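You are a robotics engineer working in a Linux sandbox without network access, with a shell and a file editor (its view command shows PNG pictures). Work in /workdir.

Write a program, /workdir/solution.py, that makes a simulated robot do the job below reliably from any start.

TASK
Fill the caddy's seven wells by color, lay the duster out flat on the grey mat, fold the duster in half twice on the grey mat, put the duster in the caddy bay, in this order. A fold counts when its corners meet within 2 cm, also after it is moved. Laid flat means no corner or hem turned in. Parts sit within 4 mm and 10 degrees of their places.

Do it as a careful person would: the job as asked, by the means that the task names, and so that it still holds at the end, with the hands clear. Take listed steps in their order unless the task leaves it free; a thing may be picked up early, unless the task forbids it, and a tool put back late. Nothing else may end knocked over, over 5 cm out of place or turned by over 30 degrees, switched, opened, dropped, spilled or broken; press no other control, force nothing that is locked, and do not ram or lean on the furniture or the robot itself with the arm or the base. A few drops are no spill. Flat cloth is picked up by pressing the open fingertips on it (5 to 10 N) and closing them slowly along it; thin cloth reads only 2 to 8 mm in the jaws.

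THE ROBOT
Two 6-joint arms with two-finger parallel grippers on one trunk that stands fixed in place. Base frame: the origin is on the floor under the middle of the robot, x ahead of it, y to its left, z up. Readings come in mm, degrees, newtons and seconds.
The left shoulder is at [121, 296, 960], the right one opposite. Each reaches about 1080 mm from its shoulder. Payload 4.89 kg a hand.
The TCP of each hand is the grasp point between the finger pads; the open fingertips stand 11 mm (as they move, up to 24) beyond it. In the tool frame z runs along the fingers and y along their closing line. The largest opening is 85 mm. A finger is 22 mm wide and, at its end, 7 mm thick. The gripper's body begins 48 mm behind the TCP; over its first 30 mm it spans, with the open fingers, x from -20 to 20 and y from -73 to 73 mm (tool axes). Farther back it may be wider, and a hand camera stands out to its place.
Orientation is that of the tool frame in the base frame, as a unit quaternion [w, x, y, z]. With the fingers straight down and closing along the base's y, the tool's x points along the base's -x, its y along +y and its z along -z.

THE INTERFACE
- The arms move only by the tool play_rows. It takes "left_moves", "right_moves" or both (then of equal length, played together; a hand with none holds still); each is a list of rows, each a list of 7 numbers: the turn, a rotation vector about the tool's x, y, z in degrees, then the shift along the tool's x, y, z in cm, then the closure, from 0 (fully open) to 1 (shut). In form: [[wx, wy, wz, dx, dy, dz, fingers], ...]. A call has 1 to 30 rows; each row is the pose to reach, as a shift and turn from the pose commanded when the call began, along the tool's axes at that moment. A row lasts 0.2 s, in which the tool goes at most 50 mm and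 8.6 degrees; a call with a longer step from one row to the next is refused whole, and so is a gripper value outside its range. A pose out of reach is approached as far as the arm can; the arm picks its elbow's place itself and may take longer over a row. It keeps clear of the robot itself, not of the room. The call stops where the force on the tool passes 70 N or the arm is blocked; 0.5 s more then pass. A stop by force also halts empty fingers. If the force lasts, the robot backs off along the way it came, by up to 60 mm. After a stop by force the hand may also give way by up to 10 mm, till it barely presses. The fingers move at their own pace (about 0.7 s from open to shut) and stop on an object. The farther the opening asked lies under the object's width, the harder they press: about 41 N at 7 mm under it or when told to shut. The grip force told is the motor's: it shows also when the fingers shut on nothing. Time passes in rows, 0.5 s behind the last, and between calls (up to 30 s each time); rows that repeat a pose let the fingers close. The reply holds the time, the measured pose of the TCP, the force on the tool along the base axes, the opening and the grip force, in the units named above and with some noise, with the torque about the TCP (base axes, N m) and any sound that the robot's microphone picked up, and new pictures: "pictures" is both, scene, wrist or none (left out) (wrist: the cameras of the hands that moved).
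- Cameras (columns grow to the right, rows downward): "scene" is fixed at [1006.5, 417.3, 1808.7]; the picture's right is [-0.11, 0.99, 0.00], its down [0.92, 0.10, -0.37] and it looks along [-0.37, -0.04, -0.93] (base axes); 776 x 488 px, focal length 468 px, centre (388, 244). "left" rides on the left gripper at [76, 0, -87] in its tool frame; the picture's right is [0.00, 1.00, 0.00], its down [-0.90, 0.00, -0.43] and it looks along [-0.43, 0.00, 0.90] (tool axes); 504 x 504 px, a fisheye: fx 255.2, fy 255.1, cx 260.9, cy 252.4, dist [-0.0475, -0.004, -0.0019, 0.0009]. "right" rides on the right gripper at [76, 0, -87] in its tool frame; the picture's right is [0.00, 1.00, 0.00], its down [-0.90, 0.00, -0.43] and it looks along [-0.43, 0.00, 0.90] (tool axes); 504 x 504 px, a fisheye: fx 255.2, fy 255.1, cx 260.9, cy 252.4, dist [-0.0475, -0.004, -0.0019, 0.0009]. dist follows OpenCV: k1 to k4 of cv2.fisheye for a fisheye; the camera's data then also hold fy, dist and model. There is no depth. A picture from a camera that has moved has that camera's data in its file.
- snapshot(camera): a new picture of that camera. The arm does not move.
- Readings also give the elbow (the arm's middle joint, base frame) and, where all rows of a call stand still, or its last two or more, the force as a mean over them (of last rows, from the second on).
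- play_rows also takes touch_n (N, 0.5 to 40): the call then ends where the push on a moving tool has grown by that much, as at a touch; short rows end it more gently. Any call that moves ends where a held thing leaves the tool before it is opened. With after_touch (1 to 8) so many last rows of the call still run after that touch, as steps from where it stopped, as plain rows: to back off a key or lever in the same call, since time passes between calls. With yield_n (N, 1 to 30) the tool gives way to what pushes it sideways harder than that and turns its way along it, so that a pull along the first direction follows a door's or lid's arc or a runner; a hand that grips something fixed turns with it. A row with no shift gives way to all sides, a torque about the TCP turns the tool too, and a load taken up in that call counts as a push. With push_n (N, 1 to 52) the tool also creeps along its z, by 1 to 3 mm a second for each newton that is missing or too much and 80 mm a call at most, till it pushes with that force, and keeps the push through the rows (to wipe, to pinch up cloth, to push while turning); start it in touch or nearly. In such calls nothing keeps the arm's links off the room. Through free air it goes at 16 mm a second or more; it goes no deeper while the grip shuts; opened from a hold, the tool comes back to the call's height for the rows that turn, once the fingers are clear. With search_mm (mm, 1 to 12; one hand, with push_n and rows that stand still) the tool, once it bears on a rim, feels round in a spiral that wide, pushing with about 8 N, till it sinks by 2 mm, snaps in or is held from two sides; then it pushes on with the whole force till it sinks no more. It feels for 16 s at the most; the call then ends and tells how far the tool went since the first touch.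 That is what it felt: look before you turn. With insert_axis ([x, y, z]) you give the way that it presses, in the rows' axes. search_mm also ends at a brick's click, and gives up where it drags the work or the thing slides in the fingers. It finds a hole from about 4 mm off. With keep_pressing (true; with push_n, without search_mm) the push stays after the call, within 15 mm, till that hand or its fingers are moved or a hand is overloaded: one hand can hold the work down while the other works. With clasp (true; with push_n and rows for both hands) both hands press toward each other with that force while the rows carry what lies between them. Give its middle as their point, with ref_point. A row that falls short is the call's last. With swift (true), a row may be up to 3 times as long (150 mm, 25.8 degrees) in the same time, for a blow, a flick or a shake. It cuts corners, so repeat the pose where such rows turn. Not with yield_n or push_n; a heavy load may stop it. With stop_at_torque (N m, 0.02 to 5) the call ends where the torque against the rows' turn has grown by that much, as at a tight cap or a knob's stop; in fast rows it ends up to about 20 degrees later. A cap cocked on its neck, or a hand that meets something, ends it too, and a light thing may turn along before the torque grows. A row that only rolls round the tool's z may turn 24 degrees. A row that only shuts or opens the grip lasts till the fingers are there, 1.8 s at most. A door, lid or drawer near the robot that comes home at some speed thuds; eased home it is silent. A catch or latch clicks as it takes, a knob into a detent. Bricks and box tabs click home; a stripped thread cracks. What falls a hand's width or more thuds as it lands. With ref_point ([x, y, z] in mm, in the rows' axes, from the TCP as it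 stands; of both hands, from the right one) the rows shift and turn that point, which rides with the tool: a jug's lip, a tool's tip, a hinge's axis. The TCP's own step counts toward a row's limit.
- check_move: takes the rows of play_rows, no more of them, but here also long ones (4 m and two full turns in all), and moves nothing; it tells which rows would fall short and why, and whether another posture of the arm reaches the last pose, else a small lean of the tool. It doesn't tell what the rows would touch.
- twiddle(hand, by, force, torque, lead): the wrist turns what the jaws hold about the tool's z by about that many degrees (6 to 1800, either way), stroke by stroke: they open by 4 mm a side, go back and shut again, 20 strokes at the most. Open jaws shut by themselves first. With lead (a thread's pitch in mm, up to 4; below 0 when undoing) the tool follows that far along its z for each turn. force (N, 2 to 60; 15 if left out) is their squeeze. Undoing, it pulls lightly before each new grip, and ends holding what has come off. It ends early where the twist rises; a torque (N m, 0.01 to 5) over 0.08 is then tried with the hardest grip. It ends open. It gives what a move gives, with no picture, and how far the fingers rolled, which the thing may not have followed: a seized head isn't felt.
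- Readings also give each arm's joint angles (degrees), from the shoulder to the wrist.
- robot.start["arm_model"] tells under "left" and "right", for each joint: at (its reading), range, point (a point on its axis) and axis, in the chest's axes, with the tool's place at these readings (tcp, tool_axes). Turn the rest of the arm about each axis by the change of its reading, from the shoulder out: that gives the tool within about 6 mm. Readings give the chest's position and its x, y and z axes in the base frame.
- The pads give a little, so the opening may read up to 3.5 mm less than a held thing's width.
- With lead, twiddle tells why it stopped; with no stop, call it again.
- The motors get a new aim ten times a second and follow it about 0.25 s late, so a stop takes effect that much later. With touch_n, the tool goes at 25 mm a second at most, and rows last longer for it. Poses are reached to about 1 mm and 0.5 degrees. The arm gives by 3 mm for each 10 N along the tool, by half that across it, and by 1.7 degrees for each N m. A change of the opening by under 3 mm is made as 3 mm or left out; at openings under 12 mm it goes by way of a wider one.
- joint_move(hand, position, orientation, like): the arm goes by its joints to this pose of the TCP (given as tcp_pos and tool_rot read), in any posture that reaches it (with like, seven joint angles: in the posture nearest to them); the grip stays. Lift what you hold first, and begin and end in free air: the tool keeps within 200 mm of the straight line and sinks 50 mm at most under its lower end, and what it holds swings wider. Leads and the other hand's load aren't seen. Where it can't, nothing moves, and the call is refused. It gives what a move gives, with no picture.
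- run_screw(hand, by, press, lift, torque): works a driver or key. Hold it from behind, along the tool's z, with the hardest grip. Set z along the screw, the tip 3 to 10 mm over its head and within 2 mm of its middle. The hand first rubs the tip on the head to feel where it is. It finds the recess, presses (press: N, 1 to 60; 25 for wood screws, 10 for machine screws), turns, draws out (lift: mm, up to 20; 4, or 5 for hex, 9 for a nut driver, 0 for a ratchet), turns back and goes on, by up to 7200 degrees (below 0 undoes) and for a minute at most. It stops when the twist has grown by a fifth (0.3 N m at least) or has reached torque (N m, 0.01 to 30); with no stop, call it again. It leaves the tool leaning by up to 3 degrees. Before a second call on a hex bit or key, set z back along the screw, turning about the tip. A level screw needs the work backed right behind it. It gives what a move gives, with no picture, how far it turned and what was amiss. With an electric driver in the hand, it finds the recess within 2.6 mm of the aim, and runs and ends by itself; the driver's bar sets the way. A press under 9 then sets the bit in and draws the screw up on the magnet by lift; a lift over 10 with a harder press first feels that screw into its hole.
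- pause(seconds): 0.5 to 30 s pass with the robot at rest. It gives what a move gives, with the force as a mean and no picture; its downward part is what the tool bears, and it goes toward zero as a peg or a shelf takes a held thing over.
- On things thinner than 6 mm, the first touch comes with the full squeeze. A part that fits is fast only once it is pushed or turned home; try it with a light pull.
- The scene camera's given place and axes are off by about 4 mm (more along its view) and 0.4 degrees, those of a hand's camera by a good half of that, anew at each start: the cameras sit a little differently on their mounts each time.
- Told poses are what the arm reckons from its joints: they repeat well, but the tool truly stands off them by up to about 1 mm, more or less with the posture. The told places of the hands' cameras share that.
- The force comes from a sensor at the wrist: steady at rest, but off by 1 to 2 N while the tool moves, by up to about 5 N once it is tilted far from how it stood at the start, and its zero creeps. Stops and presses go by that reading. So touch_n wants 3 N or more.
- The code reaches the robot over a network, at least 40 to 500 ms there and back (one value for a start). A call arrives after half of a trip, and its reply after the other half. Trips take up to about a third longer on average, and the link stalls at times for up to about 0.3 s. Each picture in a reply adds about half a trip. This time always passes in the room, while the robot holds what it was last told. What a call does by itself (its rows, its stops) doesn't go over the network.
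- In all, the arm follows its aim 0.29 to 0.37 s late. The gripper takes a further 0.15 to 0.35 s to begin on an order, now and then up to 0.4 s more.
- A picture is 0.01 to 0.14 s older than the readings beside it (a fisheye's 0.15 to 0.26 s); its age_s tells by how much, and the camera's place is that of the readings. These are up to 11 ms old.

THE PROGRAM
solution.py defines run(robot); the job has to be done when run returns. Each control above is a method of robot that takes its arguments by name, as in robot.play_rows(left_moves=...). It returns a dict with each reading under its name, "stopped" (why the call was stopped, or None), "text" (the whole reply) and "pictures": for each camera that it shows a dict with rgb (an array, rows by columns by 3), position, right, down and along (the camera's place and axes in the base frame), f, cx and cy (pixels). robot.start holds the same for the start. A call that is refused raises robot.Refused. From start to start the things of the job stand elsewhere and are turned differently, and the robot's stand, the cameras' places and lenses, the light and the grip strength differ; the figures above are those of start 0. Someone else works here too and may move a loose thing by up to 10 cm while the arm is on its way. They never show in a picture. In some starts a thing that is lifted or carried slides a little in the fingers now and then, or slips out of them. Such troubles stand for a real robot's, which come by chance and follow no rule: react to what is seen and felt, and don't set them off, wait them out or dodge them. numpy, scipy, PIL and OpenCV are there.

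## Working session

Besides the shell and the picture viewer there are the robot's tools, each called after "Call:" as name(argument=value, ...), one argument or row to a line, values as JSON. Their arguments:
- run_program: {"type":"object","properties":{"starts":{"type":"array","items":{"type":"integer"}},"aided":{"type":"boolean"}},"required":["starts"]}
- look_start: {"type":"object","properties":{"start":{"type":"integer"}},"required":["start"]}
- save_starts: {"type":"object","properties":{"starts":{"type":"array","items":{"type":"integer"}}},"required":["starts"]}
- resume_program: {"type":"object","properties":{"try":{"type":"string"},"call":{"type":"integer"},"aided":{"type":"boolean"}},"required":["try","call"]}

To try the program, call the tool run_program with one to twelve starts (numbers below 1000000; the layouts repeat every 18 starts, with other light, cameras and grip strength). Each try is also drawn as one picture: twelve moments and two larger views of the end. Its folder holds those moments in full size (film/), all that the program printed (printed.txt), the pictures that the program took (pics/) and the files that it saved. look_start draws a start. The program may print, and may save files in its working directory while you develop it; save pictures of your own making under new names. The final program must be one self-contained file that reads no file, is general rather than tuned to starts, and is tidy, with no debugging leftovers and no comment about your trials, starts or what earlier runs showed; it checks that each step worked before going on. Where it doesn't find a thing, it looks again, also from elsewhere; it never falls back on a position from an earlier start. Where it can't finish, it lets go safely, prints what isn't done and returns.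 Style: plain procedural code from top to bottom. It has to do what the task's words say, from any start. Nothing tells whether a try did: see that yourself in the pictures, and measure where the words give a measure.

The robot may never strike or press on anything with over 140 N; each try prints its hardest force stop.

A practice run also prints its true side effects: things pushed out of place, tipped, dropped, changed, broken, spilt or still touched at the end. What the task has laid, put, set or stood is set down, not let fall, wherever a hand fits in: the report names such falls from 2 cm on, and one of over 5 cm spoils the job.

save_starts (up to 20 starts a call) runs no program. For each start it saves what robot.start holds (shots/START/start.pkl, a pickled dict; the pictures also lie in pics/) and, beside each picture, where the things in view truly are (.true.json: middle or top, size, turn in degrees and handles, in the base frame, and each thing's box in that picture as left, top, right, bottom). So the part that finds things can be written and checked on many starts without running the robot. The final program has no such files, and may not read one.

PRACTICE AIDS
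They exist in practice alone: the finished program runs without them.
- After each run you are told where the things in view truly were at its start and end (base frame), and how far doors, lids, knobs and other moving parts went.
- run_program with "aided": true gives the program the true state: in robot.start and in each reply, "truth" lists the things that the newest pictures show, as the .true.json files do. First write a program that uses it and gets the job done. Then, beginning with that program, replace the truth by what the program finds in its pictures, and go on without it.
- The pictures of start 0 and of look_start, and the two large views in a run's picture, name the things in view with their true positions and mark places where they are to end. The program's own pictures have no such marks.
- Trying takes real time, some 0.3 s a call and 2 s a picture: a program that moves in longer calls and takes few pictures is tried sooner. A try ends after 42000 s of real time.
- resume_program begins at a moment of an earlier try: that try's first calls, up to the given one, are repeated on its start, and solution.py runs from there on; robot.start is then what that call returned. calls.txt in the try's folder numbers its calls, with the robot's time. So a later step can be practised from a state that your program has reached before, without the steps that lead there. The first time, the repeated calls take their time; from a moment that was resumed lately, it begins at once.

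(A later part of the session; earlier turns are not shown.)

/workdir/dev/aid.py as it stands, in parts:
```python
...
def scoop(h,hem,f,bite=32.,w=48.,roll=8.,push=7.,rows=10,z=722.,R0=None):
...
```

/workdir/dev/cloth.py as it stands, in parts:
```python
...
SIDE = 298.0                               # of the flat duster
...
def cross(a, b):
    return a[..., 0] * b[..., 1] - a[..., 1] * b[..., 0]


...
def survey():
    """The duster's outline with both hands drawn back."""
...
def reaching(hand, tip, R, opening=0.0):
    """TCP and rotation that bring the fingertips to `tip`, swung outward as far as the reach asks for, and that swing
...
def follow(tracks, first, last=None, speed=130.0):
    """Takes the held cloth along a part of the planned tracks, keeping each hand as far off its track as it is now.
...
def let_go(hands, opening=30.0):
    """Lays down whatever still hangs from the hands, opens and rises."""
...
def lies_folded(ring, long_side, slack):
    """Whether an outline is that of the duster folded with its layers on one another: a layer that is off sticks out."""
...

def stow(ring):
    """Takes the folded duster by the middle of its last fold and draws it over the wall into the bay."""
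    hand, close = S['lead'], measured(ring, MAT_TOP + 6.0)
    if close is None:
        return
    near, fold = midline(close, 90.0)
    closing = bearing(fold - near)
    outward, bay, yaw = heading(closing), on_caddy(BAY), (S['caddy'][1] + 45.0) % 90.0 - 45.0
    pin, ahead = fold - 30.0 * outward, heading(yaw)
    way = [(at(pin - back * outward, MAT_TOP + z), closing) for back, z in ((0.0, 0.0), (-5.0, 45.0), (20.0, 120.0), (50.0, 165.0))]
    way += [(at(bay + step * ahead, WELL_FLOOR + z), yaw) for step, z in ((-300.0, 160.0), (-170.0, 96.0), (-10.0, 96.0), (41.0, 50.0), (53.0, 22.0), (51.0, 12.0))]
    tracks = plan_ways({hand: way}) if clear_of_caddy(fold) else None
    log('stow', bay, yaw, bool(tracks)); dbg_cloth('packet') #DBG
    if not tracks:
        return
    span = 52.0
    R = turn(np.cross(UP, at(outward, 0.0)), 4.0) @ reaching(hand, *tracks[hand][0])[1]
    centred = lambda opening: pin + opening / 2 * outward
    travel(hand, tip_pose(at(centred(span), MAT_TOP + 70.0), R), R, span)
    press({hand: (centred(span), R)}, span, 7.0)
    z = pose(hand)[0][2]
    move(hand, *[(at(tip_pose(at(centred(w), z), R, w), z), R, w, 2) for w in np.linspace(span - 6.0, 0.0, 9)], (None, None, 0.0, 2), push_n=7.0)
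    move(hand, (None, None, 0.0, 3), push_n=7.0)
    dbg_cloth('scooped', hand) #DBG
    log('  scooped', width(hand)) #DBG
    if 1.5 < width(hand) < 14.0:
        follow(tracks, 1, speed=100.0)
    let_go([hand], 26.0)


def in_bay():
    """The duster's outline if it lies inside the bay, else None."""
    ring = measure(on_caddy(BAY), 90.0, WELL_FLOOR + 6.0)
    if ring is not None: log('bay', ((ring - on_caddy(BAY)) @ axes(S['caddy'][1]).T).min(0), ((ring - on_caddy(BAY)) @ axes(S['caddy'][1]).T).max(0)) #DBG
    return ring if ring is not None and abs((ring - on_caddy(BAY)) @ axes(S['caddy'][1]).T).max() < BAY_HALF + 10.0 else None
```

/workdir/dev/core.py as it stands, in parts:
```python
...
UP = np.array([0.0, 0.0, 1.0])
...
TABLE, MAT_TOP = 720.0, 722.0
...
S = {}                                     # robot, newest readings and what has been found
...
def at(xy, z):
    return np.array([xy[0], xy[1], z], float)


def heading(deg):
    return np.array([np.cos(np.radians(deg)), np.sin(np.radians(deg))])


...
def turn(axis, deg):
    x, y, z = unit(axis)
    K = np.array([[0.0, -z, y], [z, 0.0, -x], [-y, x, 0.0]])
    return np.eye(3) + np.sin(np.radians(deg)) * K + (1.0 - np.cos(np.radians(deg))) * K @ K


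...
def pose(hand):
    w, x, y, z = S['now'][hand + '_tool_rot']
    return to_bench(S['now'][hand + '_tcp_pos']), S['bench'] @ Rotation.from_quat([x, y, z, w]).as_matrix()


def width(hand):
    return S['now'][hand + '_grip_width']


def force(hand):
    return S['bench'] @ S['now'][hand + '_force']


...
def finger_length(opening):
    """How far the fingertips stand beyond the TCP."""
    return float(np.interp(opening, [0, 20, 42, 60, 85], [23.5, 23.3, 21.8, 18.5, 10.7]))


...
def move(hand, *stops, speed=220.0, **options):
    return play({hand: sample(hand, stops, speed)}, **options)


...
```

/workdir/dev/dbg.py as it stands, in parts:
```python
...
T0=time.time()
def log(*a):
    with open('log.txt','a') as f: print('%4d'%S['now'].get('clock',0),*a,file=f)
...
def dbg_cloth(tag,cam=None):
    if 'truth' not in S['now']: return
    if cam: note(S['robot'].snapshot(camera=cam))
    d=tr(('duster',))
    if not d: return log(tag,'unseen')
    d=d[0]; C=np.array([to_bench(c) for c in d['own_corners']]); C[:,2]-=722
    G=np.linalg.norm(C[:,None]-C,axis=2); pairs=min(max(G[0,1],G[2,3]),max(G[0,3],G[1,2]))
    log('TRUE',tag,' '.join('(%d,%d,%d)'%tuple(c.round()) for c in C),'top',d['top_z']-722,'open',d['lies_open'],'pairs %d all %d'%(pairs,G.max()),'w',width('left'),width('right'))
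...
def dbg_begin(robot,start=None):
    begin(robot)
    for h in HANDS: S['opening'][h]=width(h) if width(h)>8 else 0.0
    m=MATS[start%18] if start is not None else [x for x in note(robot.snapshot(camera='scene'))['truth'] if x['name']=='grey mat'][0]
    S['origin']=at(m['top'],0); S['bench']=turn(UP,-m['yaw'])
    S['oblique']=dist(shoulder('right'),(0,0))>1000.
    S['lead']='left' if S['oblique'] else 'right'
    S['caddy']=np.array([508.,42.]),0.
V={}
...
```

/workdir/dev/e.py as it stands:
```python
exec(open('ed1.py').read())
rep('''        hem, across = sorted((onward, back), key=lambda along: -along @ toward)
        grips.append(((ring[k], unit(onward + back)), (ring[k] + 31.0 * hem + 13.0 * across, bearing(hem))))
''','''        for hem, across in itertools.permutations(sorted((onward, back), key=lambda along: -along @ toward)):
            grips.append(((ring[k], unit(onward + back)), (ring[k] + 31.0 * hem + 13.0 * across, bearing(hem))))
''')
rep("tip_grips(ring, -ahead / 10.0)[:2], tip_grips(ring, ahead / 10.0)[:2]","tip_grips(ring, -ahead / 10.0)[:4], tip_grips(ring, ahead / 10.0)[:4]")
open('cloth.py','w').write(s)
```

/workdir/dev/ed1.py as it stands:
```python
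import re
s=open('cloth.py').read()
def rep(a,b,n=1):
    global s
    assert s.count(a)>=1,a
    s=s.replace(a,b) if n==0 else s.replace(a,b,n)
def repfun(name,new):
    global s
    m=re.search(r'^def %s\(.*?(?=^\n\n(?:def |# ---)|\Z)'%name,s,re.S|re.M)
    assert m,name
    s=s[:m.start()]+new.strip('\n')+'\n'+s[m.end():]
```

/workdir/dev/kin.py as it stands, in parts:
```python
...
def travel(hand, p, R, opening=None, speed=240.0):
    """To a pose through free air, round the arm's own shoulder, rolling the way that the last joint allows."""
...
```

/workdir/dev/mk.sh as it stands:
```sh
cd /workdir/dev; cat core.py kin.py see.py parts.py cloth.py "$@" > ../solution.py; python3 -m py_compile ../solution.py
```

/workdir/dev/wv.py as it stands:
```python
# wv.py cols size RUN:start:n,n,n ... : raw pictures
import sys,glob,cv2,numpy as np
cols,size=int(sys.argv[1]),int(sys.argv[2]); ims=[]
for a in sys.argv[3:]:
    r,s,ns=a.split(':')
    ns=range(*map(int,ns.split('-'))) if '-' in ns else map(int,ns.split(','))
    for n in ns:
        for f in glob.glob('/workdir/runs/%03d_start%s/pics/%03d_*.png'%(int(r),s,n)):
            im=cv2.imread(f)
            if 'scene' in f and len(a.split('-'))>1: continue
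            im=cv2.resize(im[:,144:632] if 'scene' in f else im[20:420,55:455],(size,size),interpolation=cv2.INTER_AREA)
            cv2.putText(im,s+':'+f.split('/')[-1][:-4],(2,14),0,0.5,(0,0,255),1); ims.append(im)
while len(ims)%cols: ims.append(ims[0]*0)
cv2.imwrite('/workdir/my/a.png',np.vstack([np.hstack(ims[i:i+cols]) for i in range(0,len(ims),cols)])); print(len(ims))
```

```bash
cd /workdir/runs; grep -A8 "fold 1" 116_start135/log.txt | cut -c1-260; grep -B3 -A1 SHORT 116_start130/log.txt 116_start137/log.txt | cut -c1-260; for s in 126 129 132 133 134 136; do echo $s; sed -n '/fold 1/,$p' 116_start$s/log.txt | grep -v "gathered\|stow \[\|^.... bay\|END" | cut -c1-170; done
```

```text
 121 fold 1 [  21.74 -173.24] [  5.83 118.87] mid [  21.74 -173.24] [  5.83 118.87] ironed [0. 1.]
 121 TRUE flat (-134,114,8) (143,124,11) (174,-166,6) (-123,-180,3) top 11.0 open 0.99 pairs 294 all 416 w 85.3 0.0
 130 SHORT  ['ut of reach, approached as far as the arm can: row 10 (row 10: the arm would meet the other arm; short by 43.0 mm and 1.0 degrees)']
 131 SHORT  [' out of reach, approached as far as the arm can: row 1 (row 1: the arm would meet the other arm; short by 27.0 mm and 0.0 degrees)']
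 137   gathered [(9.9, 0.0), (0.8, 0.0)] 
 152 TRUE survey (-134,114,8) (143,124,11) (174,-166,6) (-123,-180,3) top 11.0 open 0.99 pairs 294 all 416 w 30.4 29.6
 152 TROUBLE nostrip
 152 END 362.78645730018616
116_start130/log.txt- 333   gathered [(6.0, 2.0), (8.1, 4.7)] 
116_start130/log.txt- 342   taut 262.0 2.0 2.0
116_start130/log.txt- 360   ironed [([3.0, -2.0, 6.0], 85.4), ([3.0, -1.0, 6.0], 87.0)] 
116_start130/log.txt: 362 SHORT stopped in row 4 (right hand): the held thing left the tool; the comma []
116_start130/log.txt- 372   ironed [([2.0, -0.0, 4.0], 86.2), ([3.0, -1.0, 7.0], 86.2)] 
--
116_start137/log.txt- 229   corner left [ 95.34 137.56] [10.79  9.82]
116_start137/log.txt- 235   corner right [ 158.81 -149.12] [15.2  17.35]
116_start137/log.txt- 250   gathered [(6.2, 0.0), (8.9, 3.6)] 
116_start137/log.txt: 252 SHORT stopped in row 4 (left hand): the held thing left the tool; the comman []
116_start137/log.txt- 257 TROUBLE the duster does not lie flat
126
 221 fold 1 [  28.89 -186.09] [-15.99 108.28] mid [  31.33 -185.72] [-13.56 108.65] ironed [-1.  -0.2]
 221 TRUE flat (173,-165,5) (131,127,1) (-161,78,9) (-116,-206,9) top 10.0 open 0.99 pairs 294 all 414 w 0.0 85.2
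 263 TRUE survey (63,-274,-6) (62,21,8) (60,21,13) (59,-273,7) top 14.0 open 0.51 pairs 13 all 294 w 30.0 29.6
 278 close 0.491 [291.8 149.4 296.5 146.2] [[203, -269], [204, 23], [54, 27], [57, -270]]
 278 folded? 0.491 [-2.8  0.4 -6.2 -1.5] [0.4 2.5 4.3 4.7] 3.6
 278 # over [12. 15.]
 295   faces [2.4, 2.0]
 295 TRUE gripped (64,-273,13) (61,17,8) (60,16,13) (59,-274,14) top 16.0 open 0.52 pairs 5 all 290 w 2.4 2.0
 307   trailing [[39.7, -205.0], [190.5, -203.0]]
 307 TRUE back (41,-124,94) (47,-203,2) (45,-203,1) (36,-124,94) top 96.0 open 0.28 pairs 4 all 122 w 2.4 2.0
 311 TRUE laid (47,-201,22) (47,-204,2) (45,-203,1) (42,-202,23) top 23.0 open 0.26 pairs 5 all 22 w 2.4 2.0
 323 TRUE survey (45,-206,2) (47,-204,1) (45,-203,1) (43,-204,11) top 15.0 open 0.27 pairs 9 all 10 w 15.6 15.9
 323 folded? 0.254 [-3.6 -0.5  4.7  4.8] [5.4 4.5 2.4 3.2] 2.3
 338 close 0.26 [153.  150.6 152.2 151.4] [[192, -202], [189, -49], [39, -50], [40, -202]]
 338 TRUE packet (45,-206,2) (47,-204,1) (45,-203,1) (43,-204,11) top 15.0 open 0.27 pairs 9 all 10 w 0.0 15.9
 354 TRUE scooped (47,-205,2) (47,-204,1) (45,-203,1) (45,-202,10) top 28.0 open 0.24 pairs 8 all 9 w 4.8 15.9
 354   scooped 4.8
 385 TRUE stowed (436,-44,6) (436,-43,5) (445,-38,5) (436,-47,17) top 20.0 open 0.27 pairs 11 all 17 w 0.0 15.9
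 385 folded? 0.279 [ 5.   8.1  9.6 10.1] [3.1 2.1 5.6 2.4] 3.5
129
 125 fold 1 [   5.09 -198.49] [24.4  92.06] mid [   5.09 -198.49] [24.4  92.06] ironed [ 0. -1.]
 125 TRUE flat (174,81,5) (143,-213,1) (-139,-194,8) (-124,102,1) top 12.0 open 0.98 pairs 296 all 416 w 85.1 0.0
 170 TRUE survey (-19,21,1) (-14,-275,0) (-22,-275,7) (-21,19,1) top 13.0 open 0.49 pairs 10 all 296 w 30.0 30.4
 184 close 0.487 [292.7 148.1 294.7 146.8] [[123, -274], [124, 19], [-24, 21], [-24, -274]]
 184 folded? 0.487 [-2.2 -0.9 -5.3 -3.3] [1.9 0.2 4.9 0.6] 2.5
 184 # over [19. 18.]
 201   faces [2.3, 1.9]
 201 TRUE gripped (-19,20,1) (-12,-271,10) (-21,-274,14) (-21,18,1) top 14.0 open 0.49 pairs 10 all 294 w 2.3 1.9
 213   trailing [[-20.0, -209.5], [128.0, -209.5]]
 213 TRUE back (-15,-207,6) (-13,-122,91) (-22,-123,95) (-19,-204,1) top 95.0 open 0.3 pairs 9 all 124 w 2.3 1.9
 216 TRUE laid (-15,-207,4) (-8,-197,18) (-17,-200,22) (-19,-204,1) top 22.0 open 0.27 pairs 10 all 21 w 2.3 1.9
 229 TRUE survey (-15,-207,3) (-9,-203,3) (-17,-204,10) (-19,-204,2) top 20.0 open 0.27 pairs 8 all 10 w 16.3 15.6
 229 folded? 0.258 [-0.1  2.1  2.3  5.9] [3.9 4.5 4.3 2.5] 3.3
 242 close 0.249 [147.5 148.1 150.6 149.2] [[130, -207], [127, -60], [-21, -56], [-20, -207]]
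 242 TRUE packet (-15,-207,3) (-9,-203,3) (-17,-204,10) (-19,-204,2) top 20.0 open 0.27 pairs 8 all 10 w 16.3 0.0
 258 TRUE scooped (-15,-210,3) (-10,-204,3) (-18,-203,9) (-20,-205,1) top 22.0 open 0.24 pairs 8 all 10 w 16.3 6.5
 258   scooped 6.5
 286 TRUE stowed (424,-46,10) (453,-48,7) (453,-41,13) (433,-41,6) top 22.0 open 0.29 pairs 11 all 29 w 16.3 0.0
 286 folded? 0.29 [ 6.5  8.4 13.6 19.2] [4.3 2.5 4.  4. ] 2.7
132
 122 fold 1 [  10.74 -180.97] [  3.92 106.93] mid [  10.74 -180.97] [  3.92 106.93] ironed [0. 1.]
 122 TRUE flat (-143,113,3) (141,119,1) (157,-177,8) (-138,-184,1) top 9.0 open 0.99 pairs 295 all 417 w 84.7 0.0
 164 TRUE survey (-22,11,8) (-18,8,5) (-4,-275,-23) (-14,-279,-11) top 15.0 open 0.5 pairs 16 all 290 w 29.5 29.5
 177 close 0.47 [283.8 147.4 286.9 147.6] [[130, -276], [122, 8], [-25, 15], [-17, -272]]
 177 folded? 0.47 [ -1.6  -1.4 -14.2 -11.1] [1.6 0.4 5.9 6.8] 5.1
 177 # over [16. 22.]
 194   faces [2.4, 2.4]
 194 TRUE gripped (-18,5,9) (-17,4,7) (-3,-279,20) (-11,-279,20) top 22.0 open 0.49 pairs 7 all 284 w 2.4 2.4
 205   trailing [[4.0, -205.0], [150.0, -193.0]]
 205 TRUE back (4,-201,1) (8,-201,2) (-2,-127,102) (-11,-126,101) top 103.0 open 0.27 pairs 9 all 125 w 1.9 1.9
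 209 TRUE laid (4,-201,1) (8,-203,1) (17,-203,27) (9,-202,28) top 33.0 open 0.24 pairs 8 all 29 w 1.9 1.9
 221 TRUE survey (4,-201,1) (7,-202,1) (16,-213,1) (7,-209,4) top 16.0 open 0.26 pairs 10 all 16 w 16.1 16.3
 221 folded? 0.261 [1.2 1.3 5.8 6.6] [3.8 6.2 2.6 9. ] 6.3
 236 close 0.253 [150.1 151.6 154.3 145.8] [[152, -195], [142, -45], [-9, -62], [8, -216]]
 236 TRUE packet (4,-201,1) (7,-202,1) (16,-213,1) (7,-209,4) top 16.0 open 0.26 pairs 10 all 16 w 16.1 0.0
 249 TRUE scooped (4,-201,1) (7,-204,1) (17,-214,1) (9,-212,4) top 20.0 open 0.24 pairs 8 all 18 w 16.1 3.1
 249   scooped 3.1
 278 TRUE stowed (451,-35,5) (445,-41,5) (445,-40,5) (444,-38,9) top 19.0 open 0.25 pairs 8 all 8 w 16.1 0.0
 278 folded? 0.272 [4.2 6.2 6.8 8.6] [6.2 3.4 7.2 3.4] 6.6
133
 202 fold 1 [   6.67 -189.5 ] [ 10.8  102.97] mid [   6.67 -189.5 ] [ 10.8  102.97] ironed [ 0. -1.]
 202 TRUE flat (-139,-190,1) (145,-194,15) (157,100,1) (-138,107,1) top 15.0 open 1.0 pairs 295 all 414 w 85.3 0.0
 246 TRUE survey (-23,-270,3) (-17,-270,-5) (-7,26,6) (-16,22,4) top 21.0 open 0.5 pairs 10 all 296 w 29.7 29.7
 259 close 0.484 [292.3 145.7 294.8 148.7] [[127, -273], [129, 19], [-16, 25], [-21, -270]]
 259 folded? 0.484 [-3.3 -0.3 -5.7 -3.2] [1.7 1.3 6.7 2.8] 7.1
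 259 # over [14. 18.]
 276   faces [1.9, 1.9]
 276 TRUE gripped (-21,-270,11) (-16,-269,9) (-8,25,5) (-17,21,4) top 21.0 open 0.5 pairs 9 all 295 w 1.9 1.9
 287   trailing [[-29.0, -207.5], [117.5, -217.5]]
 287 TRUE back (-21,-122,90) (-16,-122,88) (-23,-207,1) (-30,-203,1) top 91.0 open 0.28 pairs 8 all 123 w 1.9 1.9
 291 TRUE laid (-30,-199,18) (-25,-197,16) (-23,-207,1) (-30,-203,1) top 20.0 open 0.26 pairs 8 all 20 w 1.9 1.9
 303 TRUE survey (-30,-204,3) (-26,-202,2) (-23,-207,1) (-30,-203,1) top 18.0 open 0.26 pairs 5 all 8 w 15.9 16.5
 303 folded? 0.25 [-3.8 -0.9  2.5  3.6] [2.5 4.1 4.6 4.2] 2.8
 316 close 0.248 [145.4 151.2 151.2 146.8] [[119, -212], [126, -67], [-25, -56], [-28, -207]]
 316 TRUE packet (-30,-204,3) (-26,-202,2) (-23,-207,1) (-30,-203,1) top 18.0 open 0.26 pairs 5 all 8 w 15.9 0.0
 331 TRUE scooped (-29,-202,3) (-24,-203,3) (-23,-208,1) (-31,-202,1) top 34.0 open 0.23 pairs 5 all 9 w 15.9 2.7
 331   scooped 2.7
 361 TRUE stowed (441,-48,5) (423,-94,7) (425,-59,5) (431,-61,5) top 44.0 open 0.26 pairs 35 all 49 w 15.9 0.0
 361 folded? 0.258 [-5.7 -2.6  8.  12.3] [ 0.8  2.8 12.1  1.8] 8.6
134
 215 fold 1 [  32.85 -174.58] [-19.77 112.32] mid [  35.31 -174.12] [-17.31 112.77] ironed [-1.  -0.2]
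 215 TRUE flat (-113,-199,4) (177,-147,7) (125,141,1) (-165,86,6) top 10.0 open 1.0 pairs 292 all 415 w 0.0 85.1
 230   GATHER CUT clock: 230.1 left_tcp_pos: [633.9, 620.9, 746.9] left_tool_rot: [0.002, -0.463, 0.887, 0.0] left_force: [-0.1, -0.2, -0.3] left_mean force: [-1.51, 0.33
 261 TRUE survey (59,-269,6) (61,-269,-4) (68,27,2) (74,23,7) top 14.0 open 0.5 pairs 10 all 296 w 29.6 30.0
 277 close 0.469 [291.2 139.8 291.8 146.2] [[204, -271], [204, 20], [64, 23], [58, -268]]
 277 folded? 0.469 [-9.2 -2.8 -6.8 -6.2] [3.6 0.1 5.1 2.7] 5.5
 277 # over [11. 15.]
 294   faces [2.3, 1.9]
 294 TRUE gripped (61,-273,12) (61,-270,8) (65,24,2) (70,19,6) top 14.0 open 0.51 pairs 8 all 297 w 2.3 1.9
 306   trailing [[45.5, -203.5], [192.5, -204.0]]
 306 TRUE back (38,-123,92) (38,-123,89) (52,-204,1) (47,-199,1) top 92.0 open 0.27 pairs 7 all 122 w 2.3 1.9
 310 TRUE laid (49,-199,19) (49,-197,16) (52,-204,1) (47,-199,1) top 19.0 open 0.25 pairs 7 all 18 w 2.3 1.9
 323 TRUE survey (47,-203,8) (48,-201,3) (52,-204,2) (47,-199,1) top 18.0 open 0.25 pairs 7 all 7 w 15.6 16.0
 323 folded? 0.263 [-0.2  3.6  5.2  7.8] [4.4 6.5 4.  1.9] 4.4
 338 close 0.246 [149.7 146.9 147.3 147.1] [[194, -203], [190, -53], [43, -56], [47, -203]]
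 338 TRUE packet (47,-203,8) (48,-201,3) (52,-204,2) (47,-199,1) top 18.0 open 0.25 pairs 7 all 7 w 0.0 16.0
 355 TRUE scooped (45,-202,6) (48,-215,4) (52,-217,1) (45,-208,1) top 30.0 open 0.25 pairs 8 all 17 w 2.3 16.0
 355   scooped 2.3
 386 TRUE stowed (449,-35,7) (351,-87,-1) (339,-202,-1) (424,-34,10) top 50.0 open 0.37 pairs 115 all 200 w 0.0 16.0
136
 118 fold 1 [ -27.97 -185.03] [-20.76 108.88] mid [ -27.97 -185.03] [-20.76 108.88] ironed [ 0. -1.]
 118 TRUE flat (124,103,1) (112,-193,9) (-168,-185,8) (-169,99,1) top 17.0 open 0.96 pairs 293 all 410 w 85.3 0.0
 162 TRUE survey (-20,15,1) (-13,-276,-16) (-16,-280,-3) (-21,9,2) top 12.0 open 0.49 pairs 13 all 295 w 29.9 29.9
 175 close 0.481 [293.1 148.8 289.6 146.3] [[125, -275], [125, 18], [-24, 19], [-21, -271]]
 175 folded? 0.481 [-2.7 -0.2 -8.4 -4.9] [4.8 1.  5.1 4.4] 4.6
 175 # over [16. 18.]
 192   faces [2.4, 2.0]
 192 TRUE gripped (-22,10,1) (-11,-280,20) (-11,-279,20) (-22,4,2) top 20.0 open 0.49 pairs 6 all 290 w 2.4 2.0
 204   trailing [[-32.5, -193.0], [120.5, -201.5]]
 204 TRUE back (-26,-194,3) (-11,-127,103) (-11,-126,103) (-30,-188,1) top 103.0 open 0.27 pairs 7 all 121 w 2.4 2.0
 208 TRUE laid (-26,-194,4) (-19,-191,27) (-20,-191,28) (-30,-188,1) top 31.0 open 0.25 pairs 7 all 28 w 2.4 2.0
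 220 TRUE survey (-26,-194,1) (-23,-200,1) (-24,-198,10) (-30,-188,1) top 17.0 open 0.26 pairs 9 all 14 w 16.3 16.0
 220 folded? 0.257 [0.1 0.7 1.4 6.6] [4.  4.9 3.1 3.7] 3.6
 233 close 0.256 [153.6 151.9 151.2 147.3] [[117, -200], [124, -46], [-28, -42], [-30, -193]]
 233 TRUE packet (-26,-194,1) (-23,-200,1) (-24,-198,10) (-30,-188,1) top 17.0 open 0.26 pairs 9 all 14 w 16.3 0.0
 249 TRUE scooped (-26,-194,1) (-24,-201,1) (-24,-199,10) (-30,-188,1) top 25.0 open 0.25 pairs 9 all 15 w 16.3 4.1
 249   scooped 4.1
 278 TRUE stowed (442,-47,5) (439,-47,6) (441,-46,14) (445,-48,5) top 21.0 open 0.26 pairs 8 all 10 w 16.3 0.0
 278 folded? 0.276 [ 5.   5.4  8.3 12.9] [2.5 3.  4.2 7. ] 4.3
```

```bash
cd /workdir/dev; A=""; for s in 126 129 132 133 134 136; do A="$A 116:$s:$(ls ../runs/116_start$s/pics | grep png | tail -4 | head -3 | cut -d_ -f1 | sed 's/^0*//' | tr '\n' ',' | sed 's/,$//')"; done; python3 wv.py 6 300 $A
```

```text
18
```

View /workdir/my/a.png

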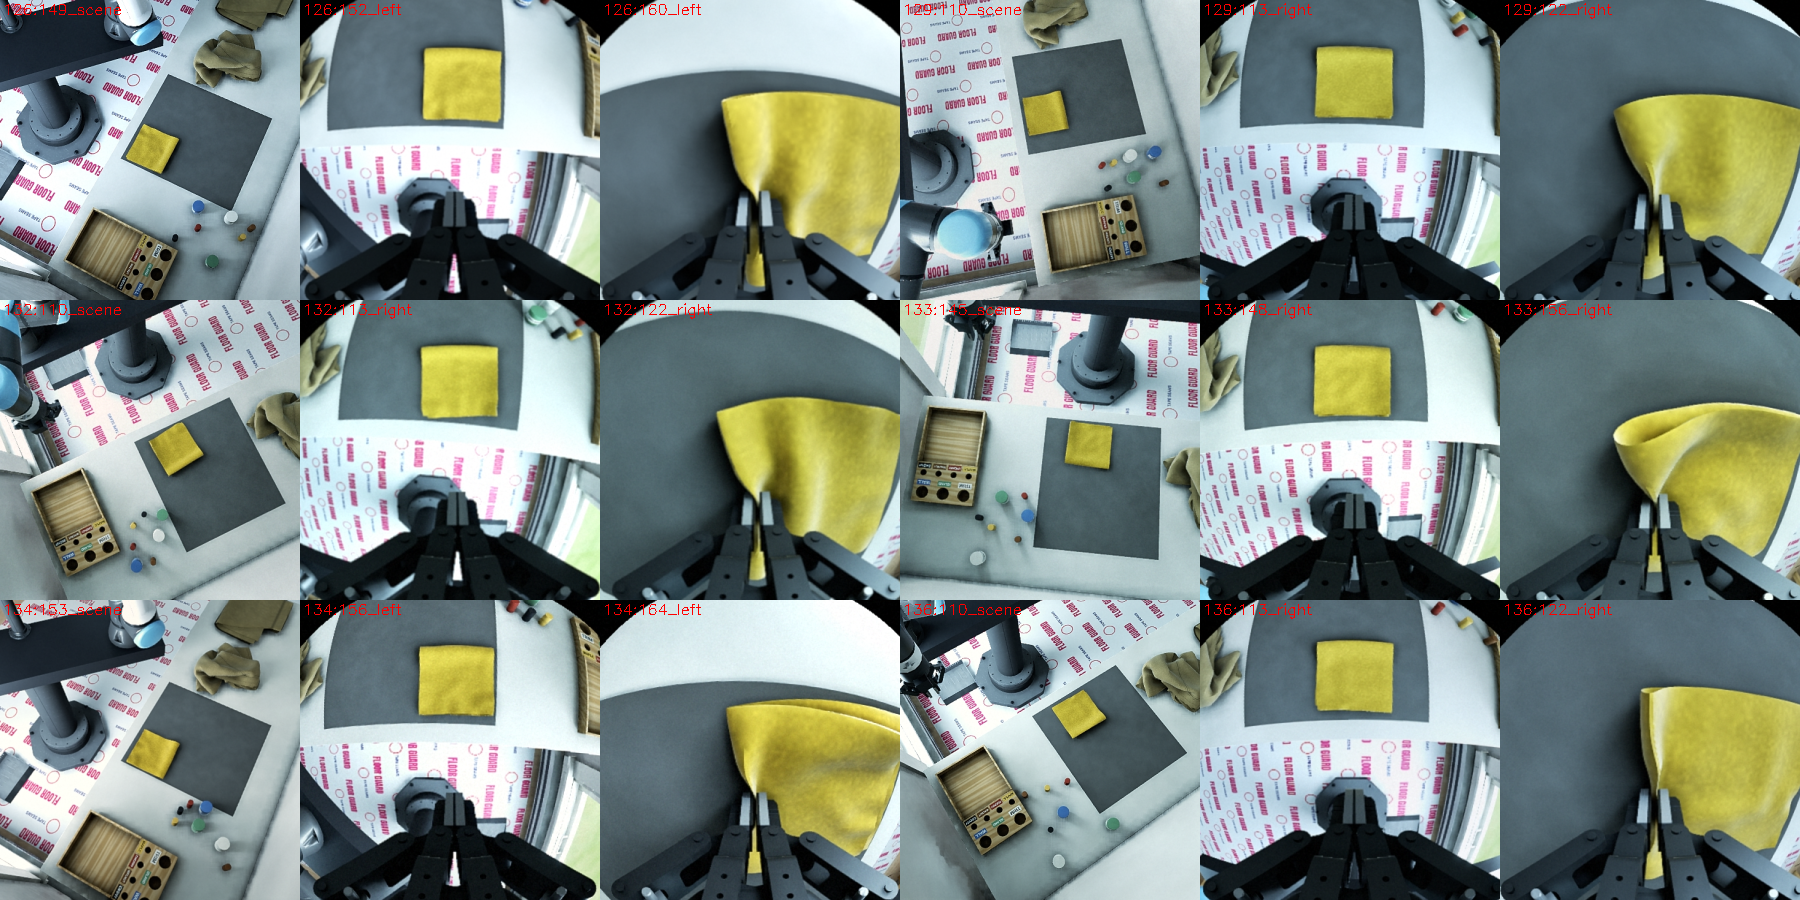

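```bash
cd /workdir/dev; for s in 126 129 132 133 134 136; do echo $s $(grep snapshot ../runs/116_start$s/calls.txt | tail -4 | tr '\n' ';'); done; python3 - <<'EOF'
exec(open('ed1.py').read())
a=s.index('    span = 52.0'); b=s.index('def in_bay')
s=s[:a]+'''    if scoop(hand, pin, outward, reaching(hand, *tracks[hand][0])[1]):
        follow(tracks, 1, 4, speed=100.0)
        dbg_cloth('hanging', hand) #DBG
        follow(tracks, 4, speed=100.0)
        dbg_cloth('down', hand) #DBG
    let_go([hand], 26.0)


'''+s[b:]
rep('def stow(ring):','''def scoop(hand, pin, outward, R):
    """Holds the folded duster down with one fingertip while the other, sliding on the mat, turns the fold up against it."""
    def stop(opening, z):
        Q = turn(np.cross(UP, at(outward, 0.0)), np.degrees(V.get('stack', 4.0) / (max(opening, 12.0) + 7.0))) @ R
        return at(pin, z) + opening / 2 * np.sign(Q[:2, 1] @ outward) * Q[:, 1] - finger_length(opening) * Q[:, 2] + 11.0 * abs(Q[2, 0]) * UP, Q, opening

    push, span = V.get('push', 18.0), V.get('pin', 30.0) + 17.0
    travel(hand, *stop(span, MAT_TOP + 70.0))
    move(hand, stop(span, MAT_TOP + 26.0), (*stop(span, MAT_TOP + 9.0), 3))
    move(hand, (None, None, None, 8), push_n=push)
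    z = pose(hand)[0][2] - stop(span, 0.0)[0][2]
    log('  pressed', round(z - MAT_TOP, 1), force(hand).round(1), (pose(hand)[1].T @ S['bench'] @ S['now'][hand + '_torque']).round(2)) #DBG
    move(hand, *[stop(opening, z) for opening in np.arange(span - 3.5, 11.0, -3.5)], stop(0.0, z), (None, None, None, 4), push_n=push)
    log('  scooped', width(hand), force(hand).round(1), S['now']['stopped'] or '') #DBG
    move(hand, (pose(hand)[0] + 9.0 * UP, None, None, 2), (None, None, None, 2))
    dbg_cloth('scooped', hand) #DBG
    return 1.5 < width(hand) < 14.0


def stow(ring):''')
rep("fold - 30.0 * outward, heading(yaw)","fold - V.get('pin', 30.0) * outward, heading(yaw)")
open('cloth.py','w').write(s)
EOF
cat > e17.py <<'EOF'

def run(robot):
    dbg_begin(robot)
    V.update(@V@)
    log('WELLS',V)
    try:
        ring=survey()
        stow(ring)
        ring=in_bay(); dbg_cloth('stowed')
        if ring is not None: lies_folded(ring,SIDE/2,13.)
    except Trouble as t: log('TROUBLE',t)
    log('END',time.time()-T0)
EOF
cat > mv.sh <<'EOF'
# mv.sh exp.py 'k=v,...' : build with variant
cd /workdir/dev; sed "s/@V@/$2/" $1 > e.py; sh mk.sh dbg.py e.py
EOF
sh mv.sh e17.py 'pin=30.'
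```

```text
126 118 323.6 s snapshot;121 331.5 s snapshot;128 354.6 s snapshot;136 376.9 s snapshot;
129 85 229.6 s snapshot;88 236.8 s snapshot;95 258.4 s snapshot;103 281.0 s snapshot;
132 85 221.6 s snapshot;88 229.4 s snapshot;95 250.1 s snapshot;103 272.6 s snapshot;
133 114 304.0 s snapshot;117 311.0 s snapshot;124 331.5 s snapshot;132 354.6 s snapshot;
134 121 323.4 s snapshot;124 331.6 s snapshot;131 355.5 s snapshot;139 378.4 s snapshot;
136 85 220.7 s snapshot;88 227.8 s snapshot;95 249.6 s snapshot;103 272.9 s snapshot;
```

Call:
resume_program(
  try="116_start134",
  call=121,
  aided=true,
)

```text
start 134: the program ran to its end; ended at 388 s after 25 calls; force stops 0; side effects: none; picture: runs/117_start134/film.png
truly, at the start (base frame, mm): paint pot middle [954.0, 484.0, 746.0], turned 107.0 degrees; paint pot middle [877.0, 432.0, 746.0], turned 144.0 degrees; paint pot middle [829.0, 476.0, 746.0], turned -65.0 degrees; wax stick middle [841.0, 364.0, 745.0], turned 125.0 degrees; wax stick middle [800.0, 432.0, 745.0], turned -42.0 degrees; wax stick middle [1023.0, 472.0, 745.0], turned 164.0 degrees; wax stick middle [812.0, 393.0, 745.0], turned -44.0 degrees; duster middle [708.0, 234.0, 736.0], its own corners [[627.0, 238.0, 721.0], [631.0, 159.0, 721.0], [794.0, 302.0, 721.0], [736.0, 354.0, 722.0]], 32% lying open; grey mat top [582.0, 547.0, 722.0], turned -45.0 degrees; caddy bay top [862.0, 108.0, 726.0], turned -45.0 degrees; work shorts middle [310.0, 776.0, 746.0], its own corners (two of the hem, then the upper outer ends) [[384.0, 811.0, 721.0], [265.0, 680.0, 721.0], [314.0, 787.0, 741.0], [342.0, 773.0, 748.0]], the middle of its top edge [389.0, 798.0, 744.0], 21% lying open
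truly, at the end (base frame, mm): paint pot middle [954.0, 484.0, 746.0], turned 107.0 degrees; paint pot middle [877.0, 432.0, 746.0], turned 144.0 degrees; paint pot middle [829.0, 476.0, 746.0], turned -65.0 degrees; wax stick middle [841.0, 364.0, 745.0], turned 125.0 degrees; wax stick middle [800.0, 432.0, 745.0], turned -42.0 degrees; wax stick middle [1023.0, 472.0, 745.0], turned 164.0 degrees; wax stick middle [812.0, 393.0, 745.0], turned -44.0 degrees; duster middle [865.0, 109.0, 729.0], its own corners [[877.0, 201.0, 733.0], [873.0, 200.0, 730.0], [862.0, 215.0, 727.0], [864.0, 214.0, 727.0]], 27% lying open; grey mat top [582.0, 547.0, 722.0], turned -45.0 degrees; caddy bay top [862.0, 108.0, 726.0], turned -45.0 degrees; folded work shorts middle [71.0, 1007.0, 744.0], turned -44.0 degrees; folded work shorts middle [63.0, 1006.0, 728.0], turned -46.0 degrees; work shorts middle [310.0, 776.0, 746.0], its own corners (two of the hem, then the upper outer ends) [[384.0, 811.0, 721.0], [265.0, 680.0, 721.0], [314.0, 787.0, 741.0], [342.0, 773.0, 748.0]], the middle of its top edge [389.0, 798.0, 744.0], 21% lying open
```

Call:
resume_program(
  try="116_start129",
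  call=85,
  aided=true,
)

```text
start 129: the program ran to its end; ended at 292 s after 24 calls; force stops 0; side effects: none; picture: runs/118_start129/film.png
truly, at the start (base frame, mm): paint pot middle [931.0, -249.0, 746.0], turned -151.0 degrees; paint pot middle [926.0, -325.0, 746.0], turned 73.0 degrees; paint pot middle [1018.0, -252.0, 746.0], turned 13.0 degrees; wax stick middle [869.0, -263.0, 745.0], turned -116.0 degrees; wax stick middle [827.0, -264.0, 745.0], turned -18.0 degrees; wax stick middle [1026.0, -364.0, 745.0], turned 45.0 degrees; wax stick middle [830.0, -346.0, 745.0], turned -105.0 degrees; duster middle [654.0, -272.0, 735.0], its own corners [[638.0, -208.0, 721.0], [557.0, -256.0, 721.0], [773.0, -309.0, 721.0], [727.0, -180.0, 722.0]], 32% lying open; grey mat top [798.0, 25.0, 722.0], turned -90.0 degrees; caddy bay top [686.0, -483.0, 726.0], turned -90.0 degrees
truly, at the end (base frame, mm): paint pot middle [931.0, -249.0, 746.0], turned -151.0 degrees; paint pot middle [926.0, -325.0, 746.0], turned 73.0 degrees; paint pot middle [1018.0, -252.0, 746.0], turned 13.0 degrees; wax stick middle [869.0, -263.0, 745.0], turned -116.0 degrees; wax stick middle [827.0, -264.0, 745.0], turned -18.0 degrees; wax stick middle [1026.0, -364.0, 745.0], turned 45.0 degrees; wax stick middle [830.0, -346.0, 745.0], turned -105.0 degrees; duster middle [692.0, -482.0, 729.0], its own corners [[767.0, -405.0, 731.0], [763.0, -432.0, 729.0], [770.0, -427.0, 734.0], [767.0, -411.0, 728.0]], 27% lying open; grey mat top [798.0, 25.0, 722.0], turned -90.0 degrees; caddy bay top [686.0, -483.0, 726.0], turned -90.0 degrees; touch-up caddy middle [748.0, -483.0, 738.0], turned -90.0 degrees
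```

Call:
resume_program(
  try="116_start133",
  call=114,
  aided=true,
)

```text
start 133: the program ran to its end; ended at 363 s after 24 calls; force stops 0; side effects: none; picture: runs/119_start133/film.png
truly, at the start (base frame, mm): paint pot middle [1065.0, -389.0, 746.0], turned -119.0 degrees; paint pot middle [873.0, -339.0, 746.0], turned -111.0 degrees; paint pot middle [923.0, -250.0, 746.0], turned -110.0 degrees; wax stick middle [970.0, -359.0, 745.0], turned -23.0 degrees; wax stick middle [861.0, -268.0, 745.0], turned -41.0 degrees; wax stick middle [998.0, -273.0, 745.0], turned -60.0 degrees; wax stick middle [943.0, -404.0, 745.0], turned -59.0 degrees; duster middle [674.0, -317.0, 735.0], its own corners [[637.0, -254.0, 721.0], [563.0, -313.0, 721.0], [805.0, -355.0, 721.0], [771.0, -225.0, 726.0]], 34% lying open; grey mat top [798.0, -25.0, 722.0], turned -90.0 degrees; caddy bay top [686.0, -533.0, 726.0], turned -90.0 degrees; touch-up caddy middle [748.0, -533.0, 738.0], turned -90.0 degrees; work shorts middle [768.0, 330.0, 746.0], its own corners (two of the hem, then the upper outer ends) [[845.0, 302.0, 721.0], [668.0, 294.0, 721.0], [779.0, 334.0, 741.0], [789.0, 305.0, 748.0]], the middle of its top edge [840.0, 289.0, 744.0], 21% lying open
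truly, at the end (base frame, mm): paint pot middle [1065.0, -389.0, 746.0], turned -119.0 degrees; paint pot middle [873.0, -339.0, 746.0], turned -111.0 degrees; paint pot middle [923.0, -250.0, 746.0], turned -110.0 degrees; wax stick middle [970.0, -359.0, 745.0], turned -23.0 degrees; wax stick middle [861.0, -268.0, 745.0], turned -41.0 degrees; wax stick middle [998.0, -273.0, 745.0], turned -60.0 degrees; wax stick middle [943.0, -404.0, 745.0], turned -59.0 degrees; duster middle [683.0, -532.0, 729.0], its own corners [[752.0, -471.0, 729.0], [747.0, -471.0, 729.0], [746.0, -444.0, 727.0], [746.0, -446.0, 727.0]], 28% lying open; grey mat top [798.0, -25.0, 722.0], turned -90.0 degrees; caddy bay top [686.0, -533.0, 726.0], turned -90.0 degrees
```

```bash
cd /workdir/runs; for r in 117 118 119; do grep -h "WELLS\|packet\|pressed\|scooped\|hanging\|down\|stowed\|SHORT\|LOST" ${r}_*/log.txt | cut -c1-150; done
```

```text
 323 WELLS {'pin': 30.0}
 339 TRUE packet (47,-203,8) (48,-201,3) (52,-204,2) (47,-199,1) top 18.0 open 0.25 pairs 7 all 7 w 0.0 16.0
 348   pressed 2.7 [-3.5  1.9 18.3] [ 0.2  -0.18 -0.02]
 351   scooped 7.2 [-1.7 11.2 16.6] 
 354 TRUE scooped (48,-202,6) (48,-201,3) (52,-204,2) (46,-200,1) top 20.0 open 0.22 pairs 5 all 7 w 4.6 16.0
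 357 TRUE hanging (45,-148,47) (51,-140,41) (53,-124,18) (63,-108,19) top 178.0 open 0.06 pairs 18 all 52 w 3.0 16.0
 366 TRUE down (450,-36,10) (450,-40,8) (433,-37,5) (435,-36,5) top 32.0 open 0.24 pairs 4 all 18 w 3.0 16.0
 387 TRUE stowed (453,-36,11) (451,-40,8) (433,-37,5) (435,-36,5) top 22.0 open 0.27 pairs 5 all 21 w 0.0 16.0
 229 WELLS {'pin': 30.0}
 243 TRUE packet (-15,-207,3) (-9,-203,3) (-17,-204,10) (-19,-204,2) top 20.0 open 0.27 pairs 8 all 10 w 16.3 0.0
 251   pressed 3.1 [-0.2  2.2 17.3] [0.18 0.23 0.01]
 255   scooped 6.5 [-0.2 10.1 16.7] 
 257 TRUE scooped (-16,-219,3) (-11,-211,3) (-18,-212,10) (-20,-214,1) top 19.0 open 0.24 pairs 9 all 10 w 16.3 4.2
 260 TRUE hanging (-9,-156,11) (-7,-155,41) (-14,-178,46) (-12,-133,13) top 176.0 open 0.07 pairs 24 all 55 w 16.3 2.7
 269 TRUE down (430,-31,9) (458,-35,7) (453,-27,12) (436,-31,5) top 33.0 open 0.25 pairs 10 all 28 w 16.3 2.7
 292 TRUE stowed (430,-31,9) (457,-35,7) (452,-28,12) (436,-31,6) top 27.0 open 0.27 pairs 9 all 27 w 16.3 0.0
 304 WELLS {'pin': 30.0}
 317 TRUE packet (-30,-204,3) (-26,-202,2) (-23,-207,1) (-30,-203,1) top 18.0 open 0.26 pairs 5 all 8 w 15.9 0.0
 326   pressed 2.0 [ 0.8  2.3 18.3] [0.23 0.06 0.01]
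 330   scooped 4.3 [ 2.  11.2 15.4] 
 332 TRUE scooped (-29,-205,3) (-24,-206,3) (-23,-213,1) (-31,-206,1) top 18.0 open 0.24 pairs 7 all 10 w 15.9 2.7
 335 TRUE hanging (-25,-152,44) (-12,-141,41) (-5,-131,14) (-9,-127,14) top 179.0 open 0.06 pairs 17 all 42 w 15.9 2.7
 344 TRUE down (444,-45,7) (445,-51,7) (419,-52,5) (421,-52,5) top 39.0 open 0.25 pairs 6 all 26 w 15.9 2.4
 363 TRUE stowed (446,-46,7) (446,-51,7) (419,-52,5) (421,-52,5) top 20.0 open 0.28 pairs 4 all 27 w 15.9 0.0
```

```bash
cd /workdir/dev; sh mv.sh e17.py 'pin=46.,push=14.'; cat > rr.sh <<'EOF'
cd /workdir/runs; for r in "$@"; do grep -h "WELLS\|pressed\|scooped\|hanging\|stowed\|SHORT\|LOST\|#" ${r}_*/log.txt | cut -c6-135; done
EOF
```

```text
(no output)
```

Call:
resume_program(
  try="116_start129",
  call=85,
  aided=true,
)

```text
start 129: the program ran to its end; ended at 288 s after 24 calls; force stops 0; side effects: none; picture: runs/120_start129/film.png
truly, at the start (base frame, mm): paint pot middle [931.0, -249.0, 746.0], turned -151.0 degrees; paint pot middle [926.0, -325.0, 746.0], turned 73.0 degrees; paint pot middle [1018.0, -252.0, 746.0], turned 13.0 degrees; wax stick middle [869.0, -263.0, 745.0], turned -116.0 degrees; wax stick middle [827.0, -264.0, 745.0], turned -18.0 degrees; wax stick middle [1026.0, -364.0, 745.0], turned 45.0 degrees; wax stick middle [830.0, -346.0, 745.0], turned -105.0 degrees; duster middle [654.0, -272.0, 735.0], its own corners [[638.0, -208.0, 721.0], [557.0, -256.0, 721.0], [773.0, -309.0, 721.0], [727.0, -180.0, 722.0]], 32% lying open; grey mat top [798.0, 25.0, 722.0], turned -90.0 degrees; caddy bay top [686.0, -483.0, 726.0], turned -90.0 degrees
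truly, at the end (base frame, mm): paint pot middle [931.0, -249.0, 746.0], turned -151.0 degrees; paint pot middle [926.0, -325.0, 746.0], turned 73.0 degrees; paint pot middle [1018.0, -252.0, 746.0], turned 13.0 degrees; wax stick middle [869.0, -263.0, 745.0], turned -116.0 degrees; wax stick middle [827.0, -264.0, 745.0], turned -18.0 degrees; wax stick middle [1026.0, -364.0, 745.0], turned 45.0 degrees; wax stick middle [830.0, -346.0, 745.0], turned -105.0 degrees; duster middle [687.0, -487.0, 729.0], its own corners [[756.0, -403.0, 731.0], [752.0, -431.0, 729.0], [761.0, -433.0, 736.0], [758.0, -406.0, 728.0]], 29% lying open; grey mat top [798.0, 25.0, 722.0], turned -90.0 degrees; caddy bay top [686.0, -483.0, 726.0], turned -90.0 degrees; touch-up caddy middle [748.0, -483.0, 738.0], turned -90.0 degrees
```

Call:
resume_program(
  try="116_start133",
  call=114,
  aided=true,
)

```text
start 133: the program ran to its end; ended at 363 s after 24 calls; force stops 0; side effects: none; picture: runs/121_start133/film.png
truly, at the start (base frame, mm): paint pot middle [1065.0, -389.0, 746.0], turned -119.0 degrees; paint pot middle [873.0, -339.0, 746.0], turned -111.0 degrees; paint pot middle [923.0, -250.0, 746.0], turned -110.0 degrees; wax stick middle [970.0, -359.0, 745.0], turned -23.0 degrees; wax stick middle [861.0, -268.0, 745.0], turned -41.0 degrees; wax stick middle [998.0, -273.0, 745.0], turned -60.0 degrees; wax stick middle [943.0, -404.0, 745.0], turned -59.0 degrees; duster middle [674.0, -317.0, 735.0], its own corners [[637.0, -254.0, 721.0], [563.0, -313.0, 721.0], [805.0, -355.0, 721.0], [771.0, -225.0, 726.0]], 34% lying open; grey mat top [798.0, -25.0, 722.0], turned -90.0 degrees; caddy bay top [686.0, -533.0, 726.0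], turned -90.0 degrees; touch-up caddy middle [748.0, -533.0, 738.0], turned -90.0 degrees; work shorts middle [768.0, 330.0, 746.0], its own corners (two of the hem, then the upper outer ends) [[845.0, 302.0, 721.0], [668.0, 294.0, 721.0], [779.0, 334.0, 741.0], [789.0, 305.0, 748.0]], the middle of its top edge [840.0, 289.0, 744.0], 21% lying open
truly, at the end (base frame, mm): paint pot middle [1065.0, -389.0, 746.0], turned -119.0 degrees; paint pot middle [873.0, -339.0, 746.0], turned -111.0 degrees; paint pot middle [923.0, -250.0, 746.0], turned -110.0 degrees; wax stick middle [970.0, -359.0, 745.0], turned -23.0 degrees; wax stick middle [861.0, -268.0, 745.0], turned -41.0 degrees; wax stick middle [998.0, -273.0, 745.0], turned -60.0 degrees; wax stick middle [943.0, -404.0, 745.0], turned -59.0 degrees; duster middle [689.0, -538.0, 729.0], its own corners [[768.0, -494.0, 728.0], [757.0, -479.0, 730.0], [758.0, -456.0, 727.0], [762.0, -461.0, 727.0]], 28% lying open; grey mat top [798.0, -25.0, 722.0], turned -90.0 degrees; caddy bay top [686.0, -533.0, 726.0], turned -90.0 degrees
```

```bash
cd /workdir/dev; sh mv.sh e17.py 'pin=15.,push=14.'
```

```text
(no output)
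```

Call:
resume_program(
  try="116_start129",
  call=85,
  aided=true,
)

```text
start 129: the program ran to its end; ended at 284 s after 20 calls; force stops 0; side effects: none; picture: runs/122_start129/film.png
truly, at the start (base frame, mm): paint pot middle [931.0, -249.0, 746.0], turned -151.0 degrees; paint pot middle [926.0, -325.0, 746.0], turned 73.0 degrees; paint pot middle [1018.0, -252.0, 746.0], turned 13.0 degrees; wax stick middle [869.0, -263.0, 745.0], turned -116.0 degrees; wax stick middle [827.0, -264.0, 745.0], turned -18.0 degrees; wax stick middle [1026.0, -364.0, 745.0], turned 45.0 degrees; wax stick middle [830.0, -346.0, 745.0], turned -105.0 degrees; duster middle [654.0, -272.0, 735.0], its own corners [[638.0, -208.0, 721.0], [557.0, -256.0, 721.0], [773.0, -309.0, 721.0], [727.0, -180.0, 722.0]], 32% lying open; grey mat top [798.0, 25.0, 722.0], turned -90.0 degrees; caddy bay top [686.0, -483.0, 726.0], turned -90.0 degrees
truly, at the end (base frame, mm): paint pot middle [931.0, -249.0, 746.0], turned -151.0 degrees; paint pot middle [926.0, -325.0, 746.0], turned 73.0 degrees; paint pot middle [1018.0, -252.0, 746.0], turned 13.0 degrees; wax stick middle [869.0, -263.0, 745.0], turned -116.0 degrees; wax stick middle [827.0, -264.0, 745.0], turned -18.0 degrees; wax stick middle [1026.0, -364.0, 745.0], turned 45.0 degrees; wax stick middle [830.0, -346.0, 745.0], turned -105.0 degrees; duster middle [666.0, -28.0, 725.0], its own corners [[591.0, 39.0, 725.0], [596.0, 34.0, 726.0], [600.0, 45.0, 732.0], [594.0, 44.0, 724.0]], 27% lying open; grey mat top [798.0, 25.0, 722.0], turned -90.0 degrees; caddy bay top [686.0, -483.0, 726.0], turned -90.0 degrees; touch-up caddy middle [748.0, -483.0, 738.0], turned -90.0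 degrees
```

Call:
resume_program(
  try="116_start133",
  call=114,
  aided=true,
)

```text
start 133: the program ran to its end; ended at 358 s after 20 calls; force stops 0; side effects: none; picture: runs/123_start133/film.png
truly, at the start (base frame, mm): paint pot middle [1065.0, -389.0, 746.0], turned -119.0 degrees; paint pot middle [873.0, -339.0, 746.0], turned -111.0 degrees; paint pot middle [923.0, -250.0, 746.0], turned -110.0 degrees; wax stick middle [970.0, -359.0, 745.0], turned -23.0 degrees; wax stick middle [861.0, -268.0, 745.0], turned -41.0 degrees; wax stick middle [998.0, -273.0, 745.0], turned -60.0 degrees; wax stick middle [943.0, -404.0, 745.0], turned -59.0 degrees; duster middle [674.0, -317.0, 735.0], its own corners [[637.0, -254.0, 721.0], [563.0, -313.0, 721.0], [805.0, -355.0, 721.0], [771.0, -225.0, 726.0]], 34% lying open; grey mat top [798.0, -25.0, 722.0], turned -90.0 degrees; caddy bay top [686.0, -533.0, 726.0], turned -90.0 degrees; touch-up caddy middle [748.0, -533.0, 738.0], turned -90.0 degrees; work shorts middle [768.0, 330.0, 746.0], its own corners (two of the hem, then the upper outer ends) [[845.0, 302.0, 721.0], [668.0, 294.0, 721.0], [779.0, 334.0, 741.0], [789.0, 305.0, 748.0]], the middle of its top edge [840.0, 289.0, 744.0], 21% lying open
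truly, at the end (base frame, mm): paint pot middle [1065.0, -389.0, 746.0], turned -119.0 degrees; paint pot middle [873.0, -339.0, 746.0], turned -111.0 degrees; paint pot middle [923.0, -250.0, 746.0], turned -110.0 degrees; wax stick middle [970.0, -359.0, 745.0], turned -23.0 degrees; wax stick middle [861.0, -268.0, 745.0], turned -41.0 degrees; wax stick middle [998.0, -273.0, 745.0], turned -60.0 degrees; wax stick middle [943.0, -404.0, 745.0], turned -59.0 degrees; duster middle [658.0, -68.0, 725.0], its own corners [[595.0, 11.0, 724.0], [588.0, 3.0, 724.0], [588.0, -1.0, 723.0], [595.0, 5.0, 723.0]], 27% lying open; grey mat top [798.0, -25.0, 722.0], turned -90.0 degrees; caddy bay top [686.0, -533.0, 726.0], turned -90.0 degrees
```

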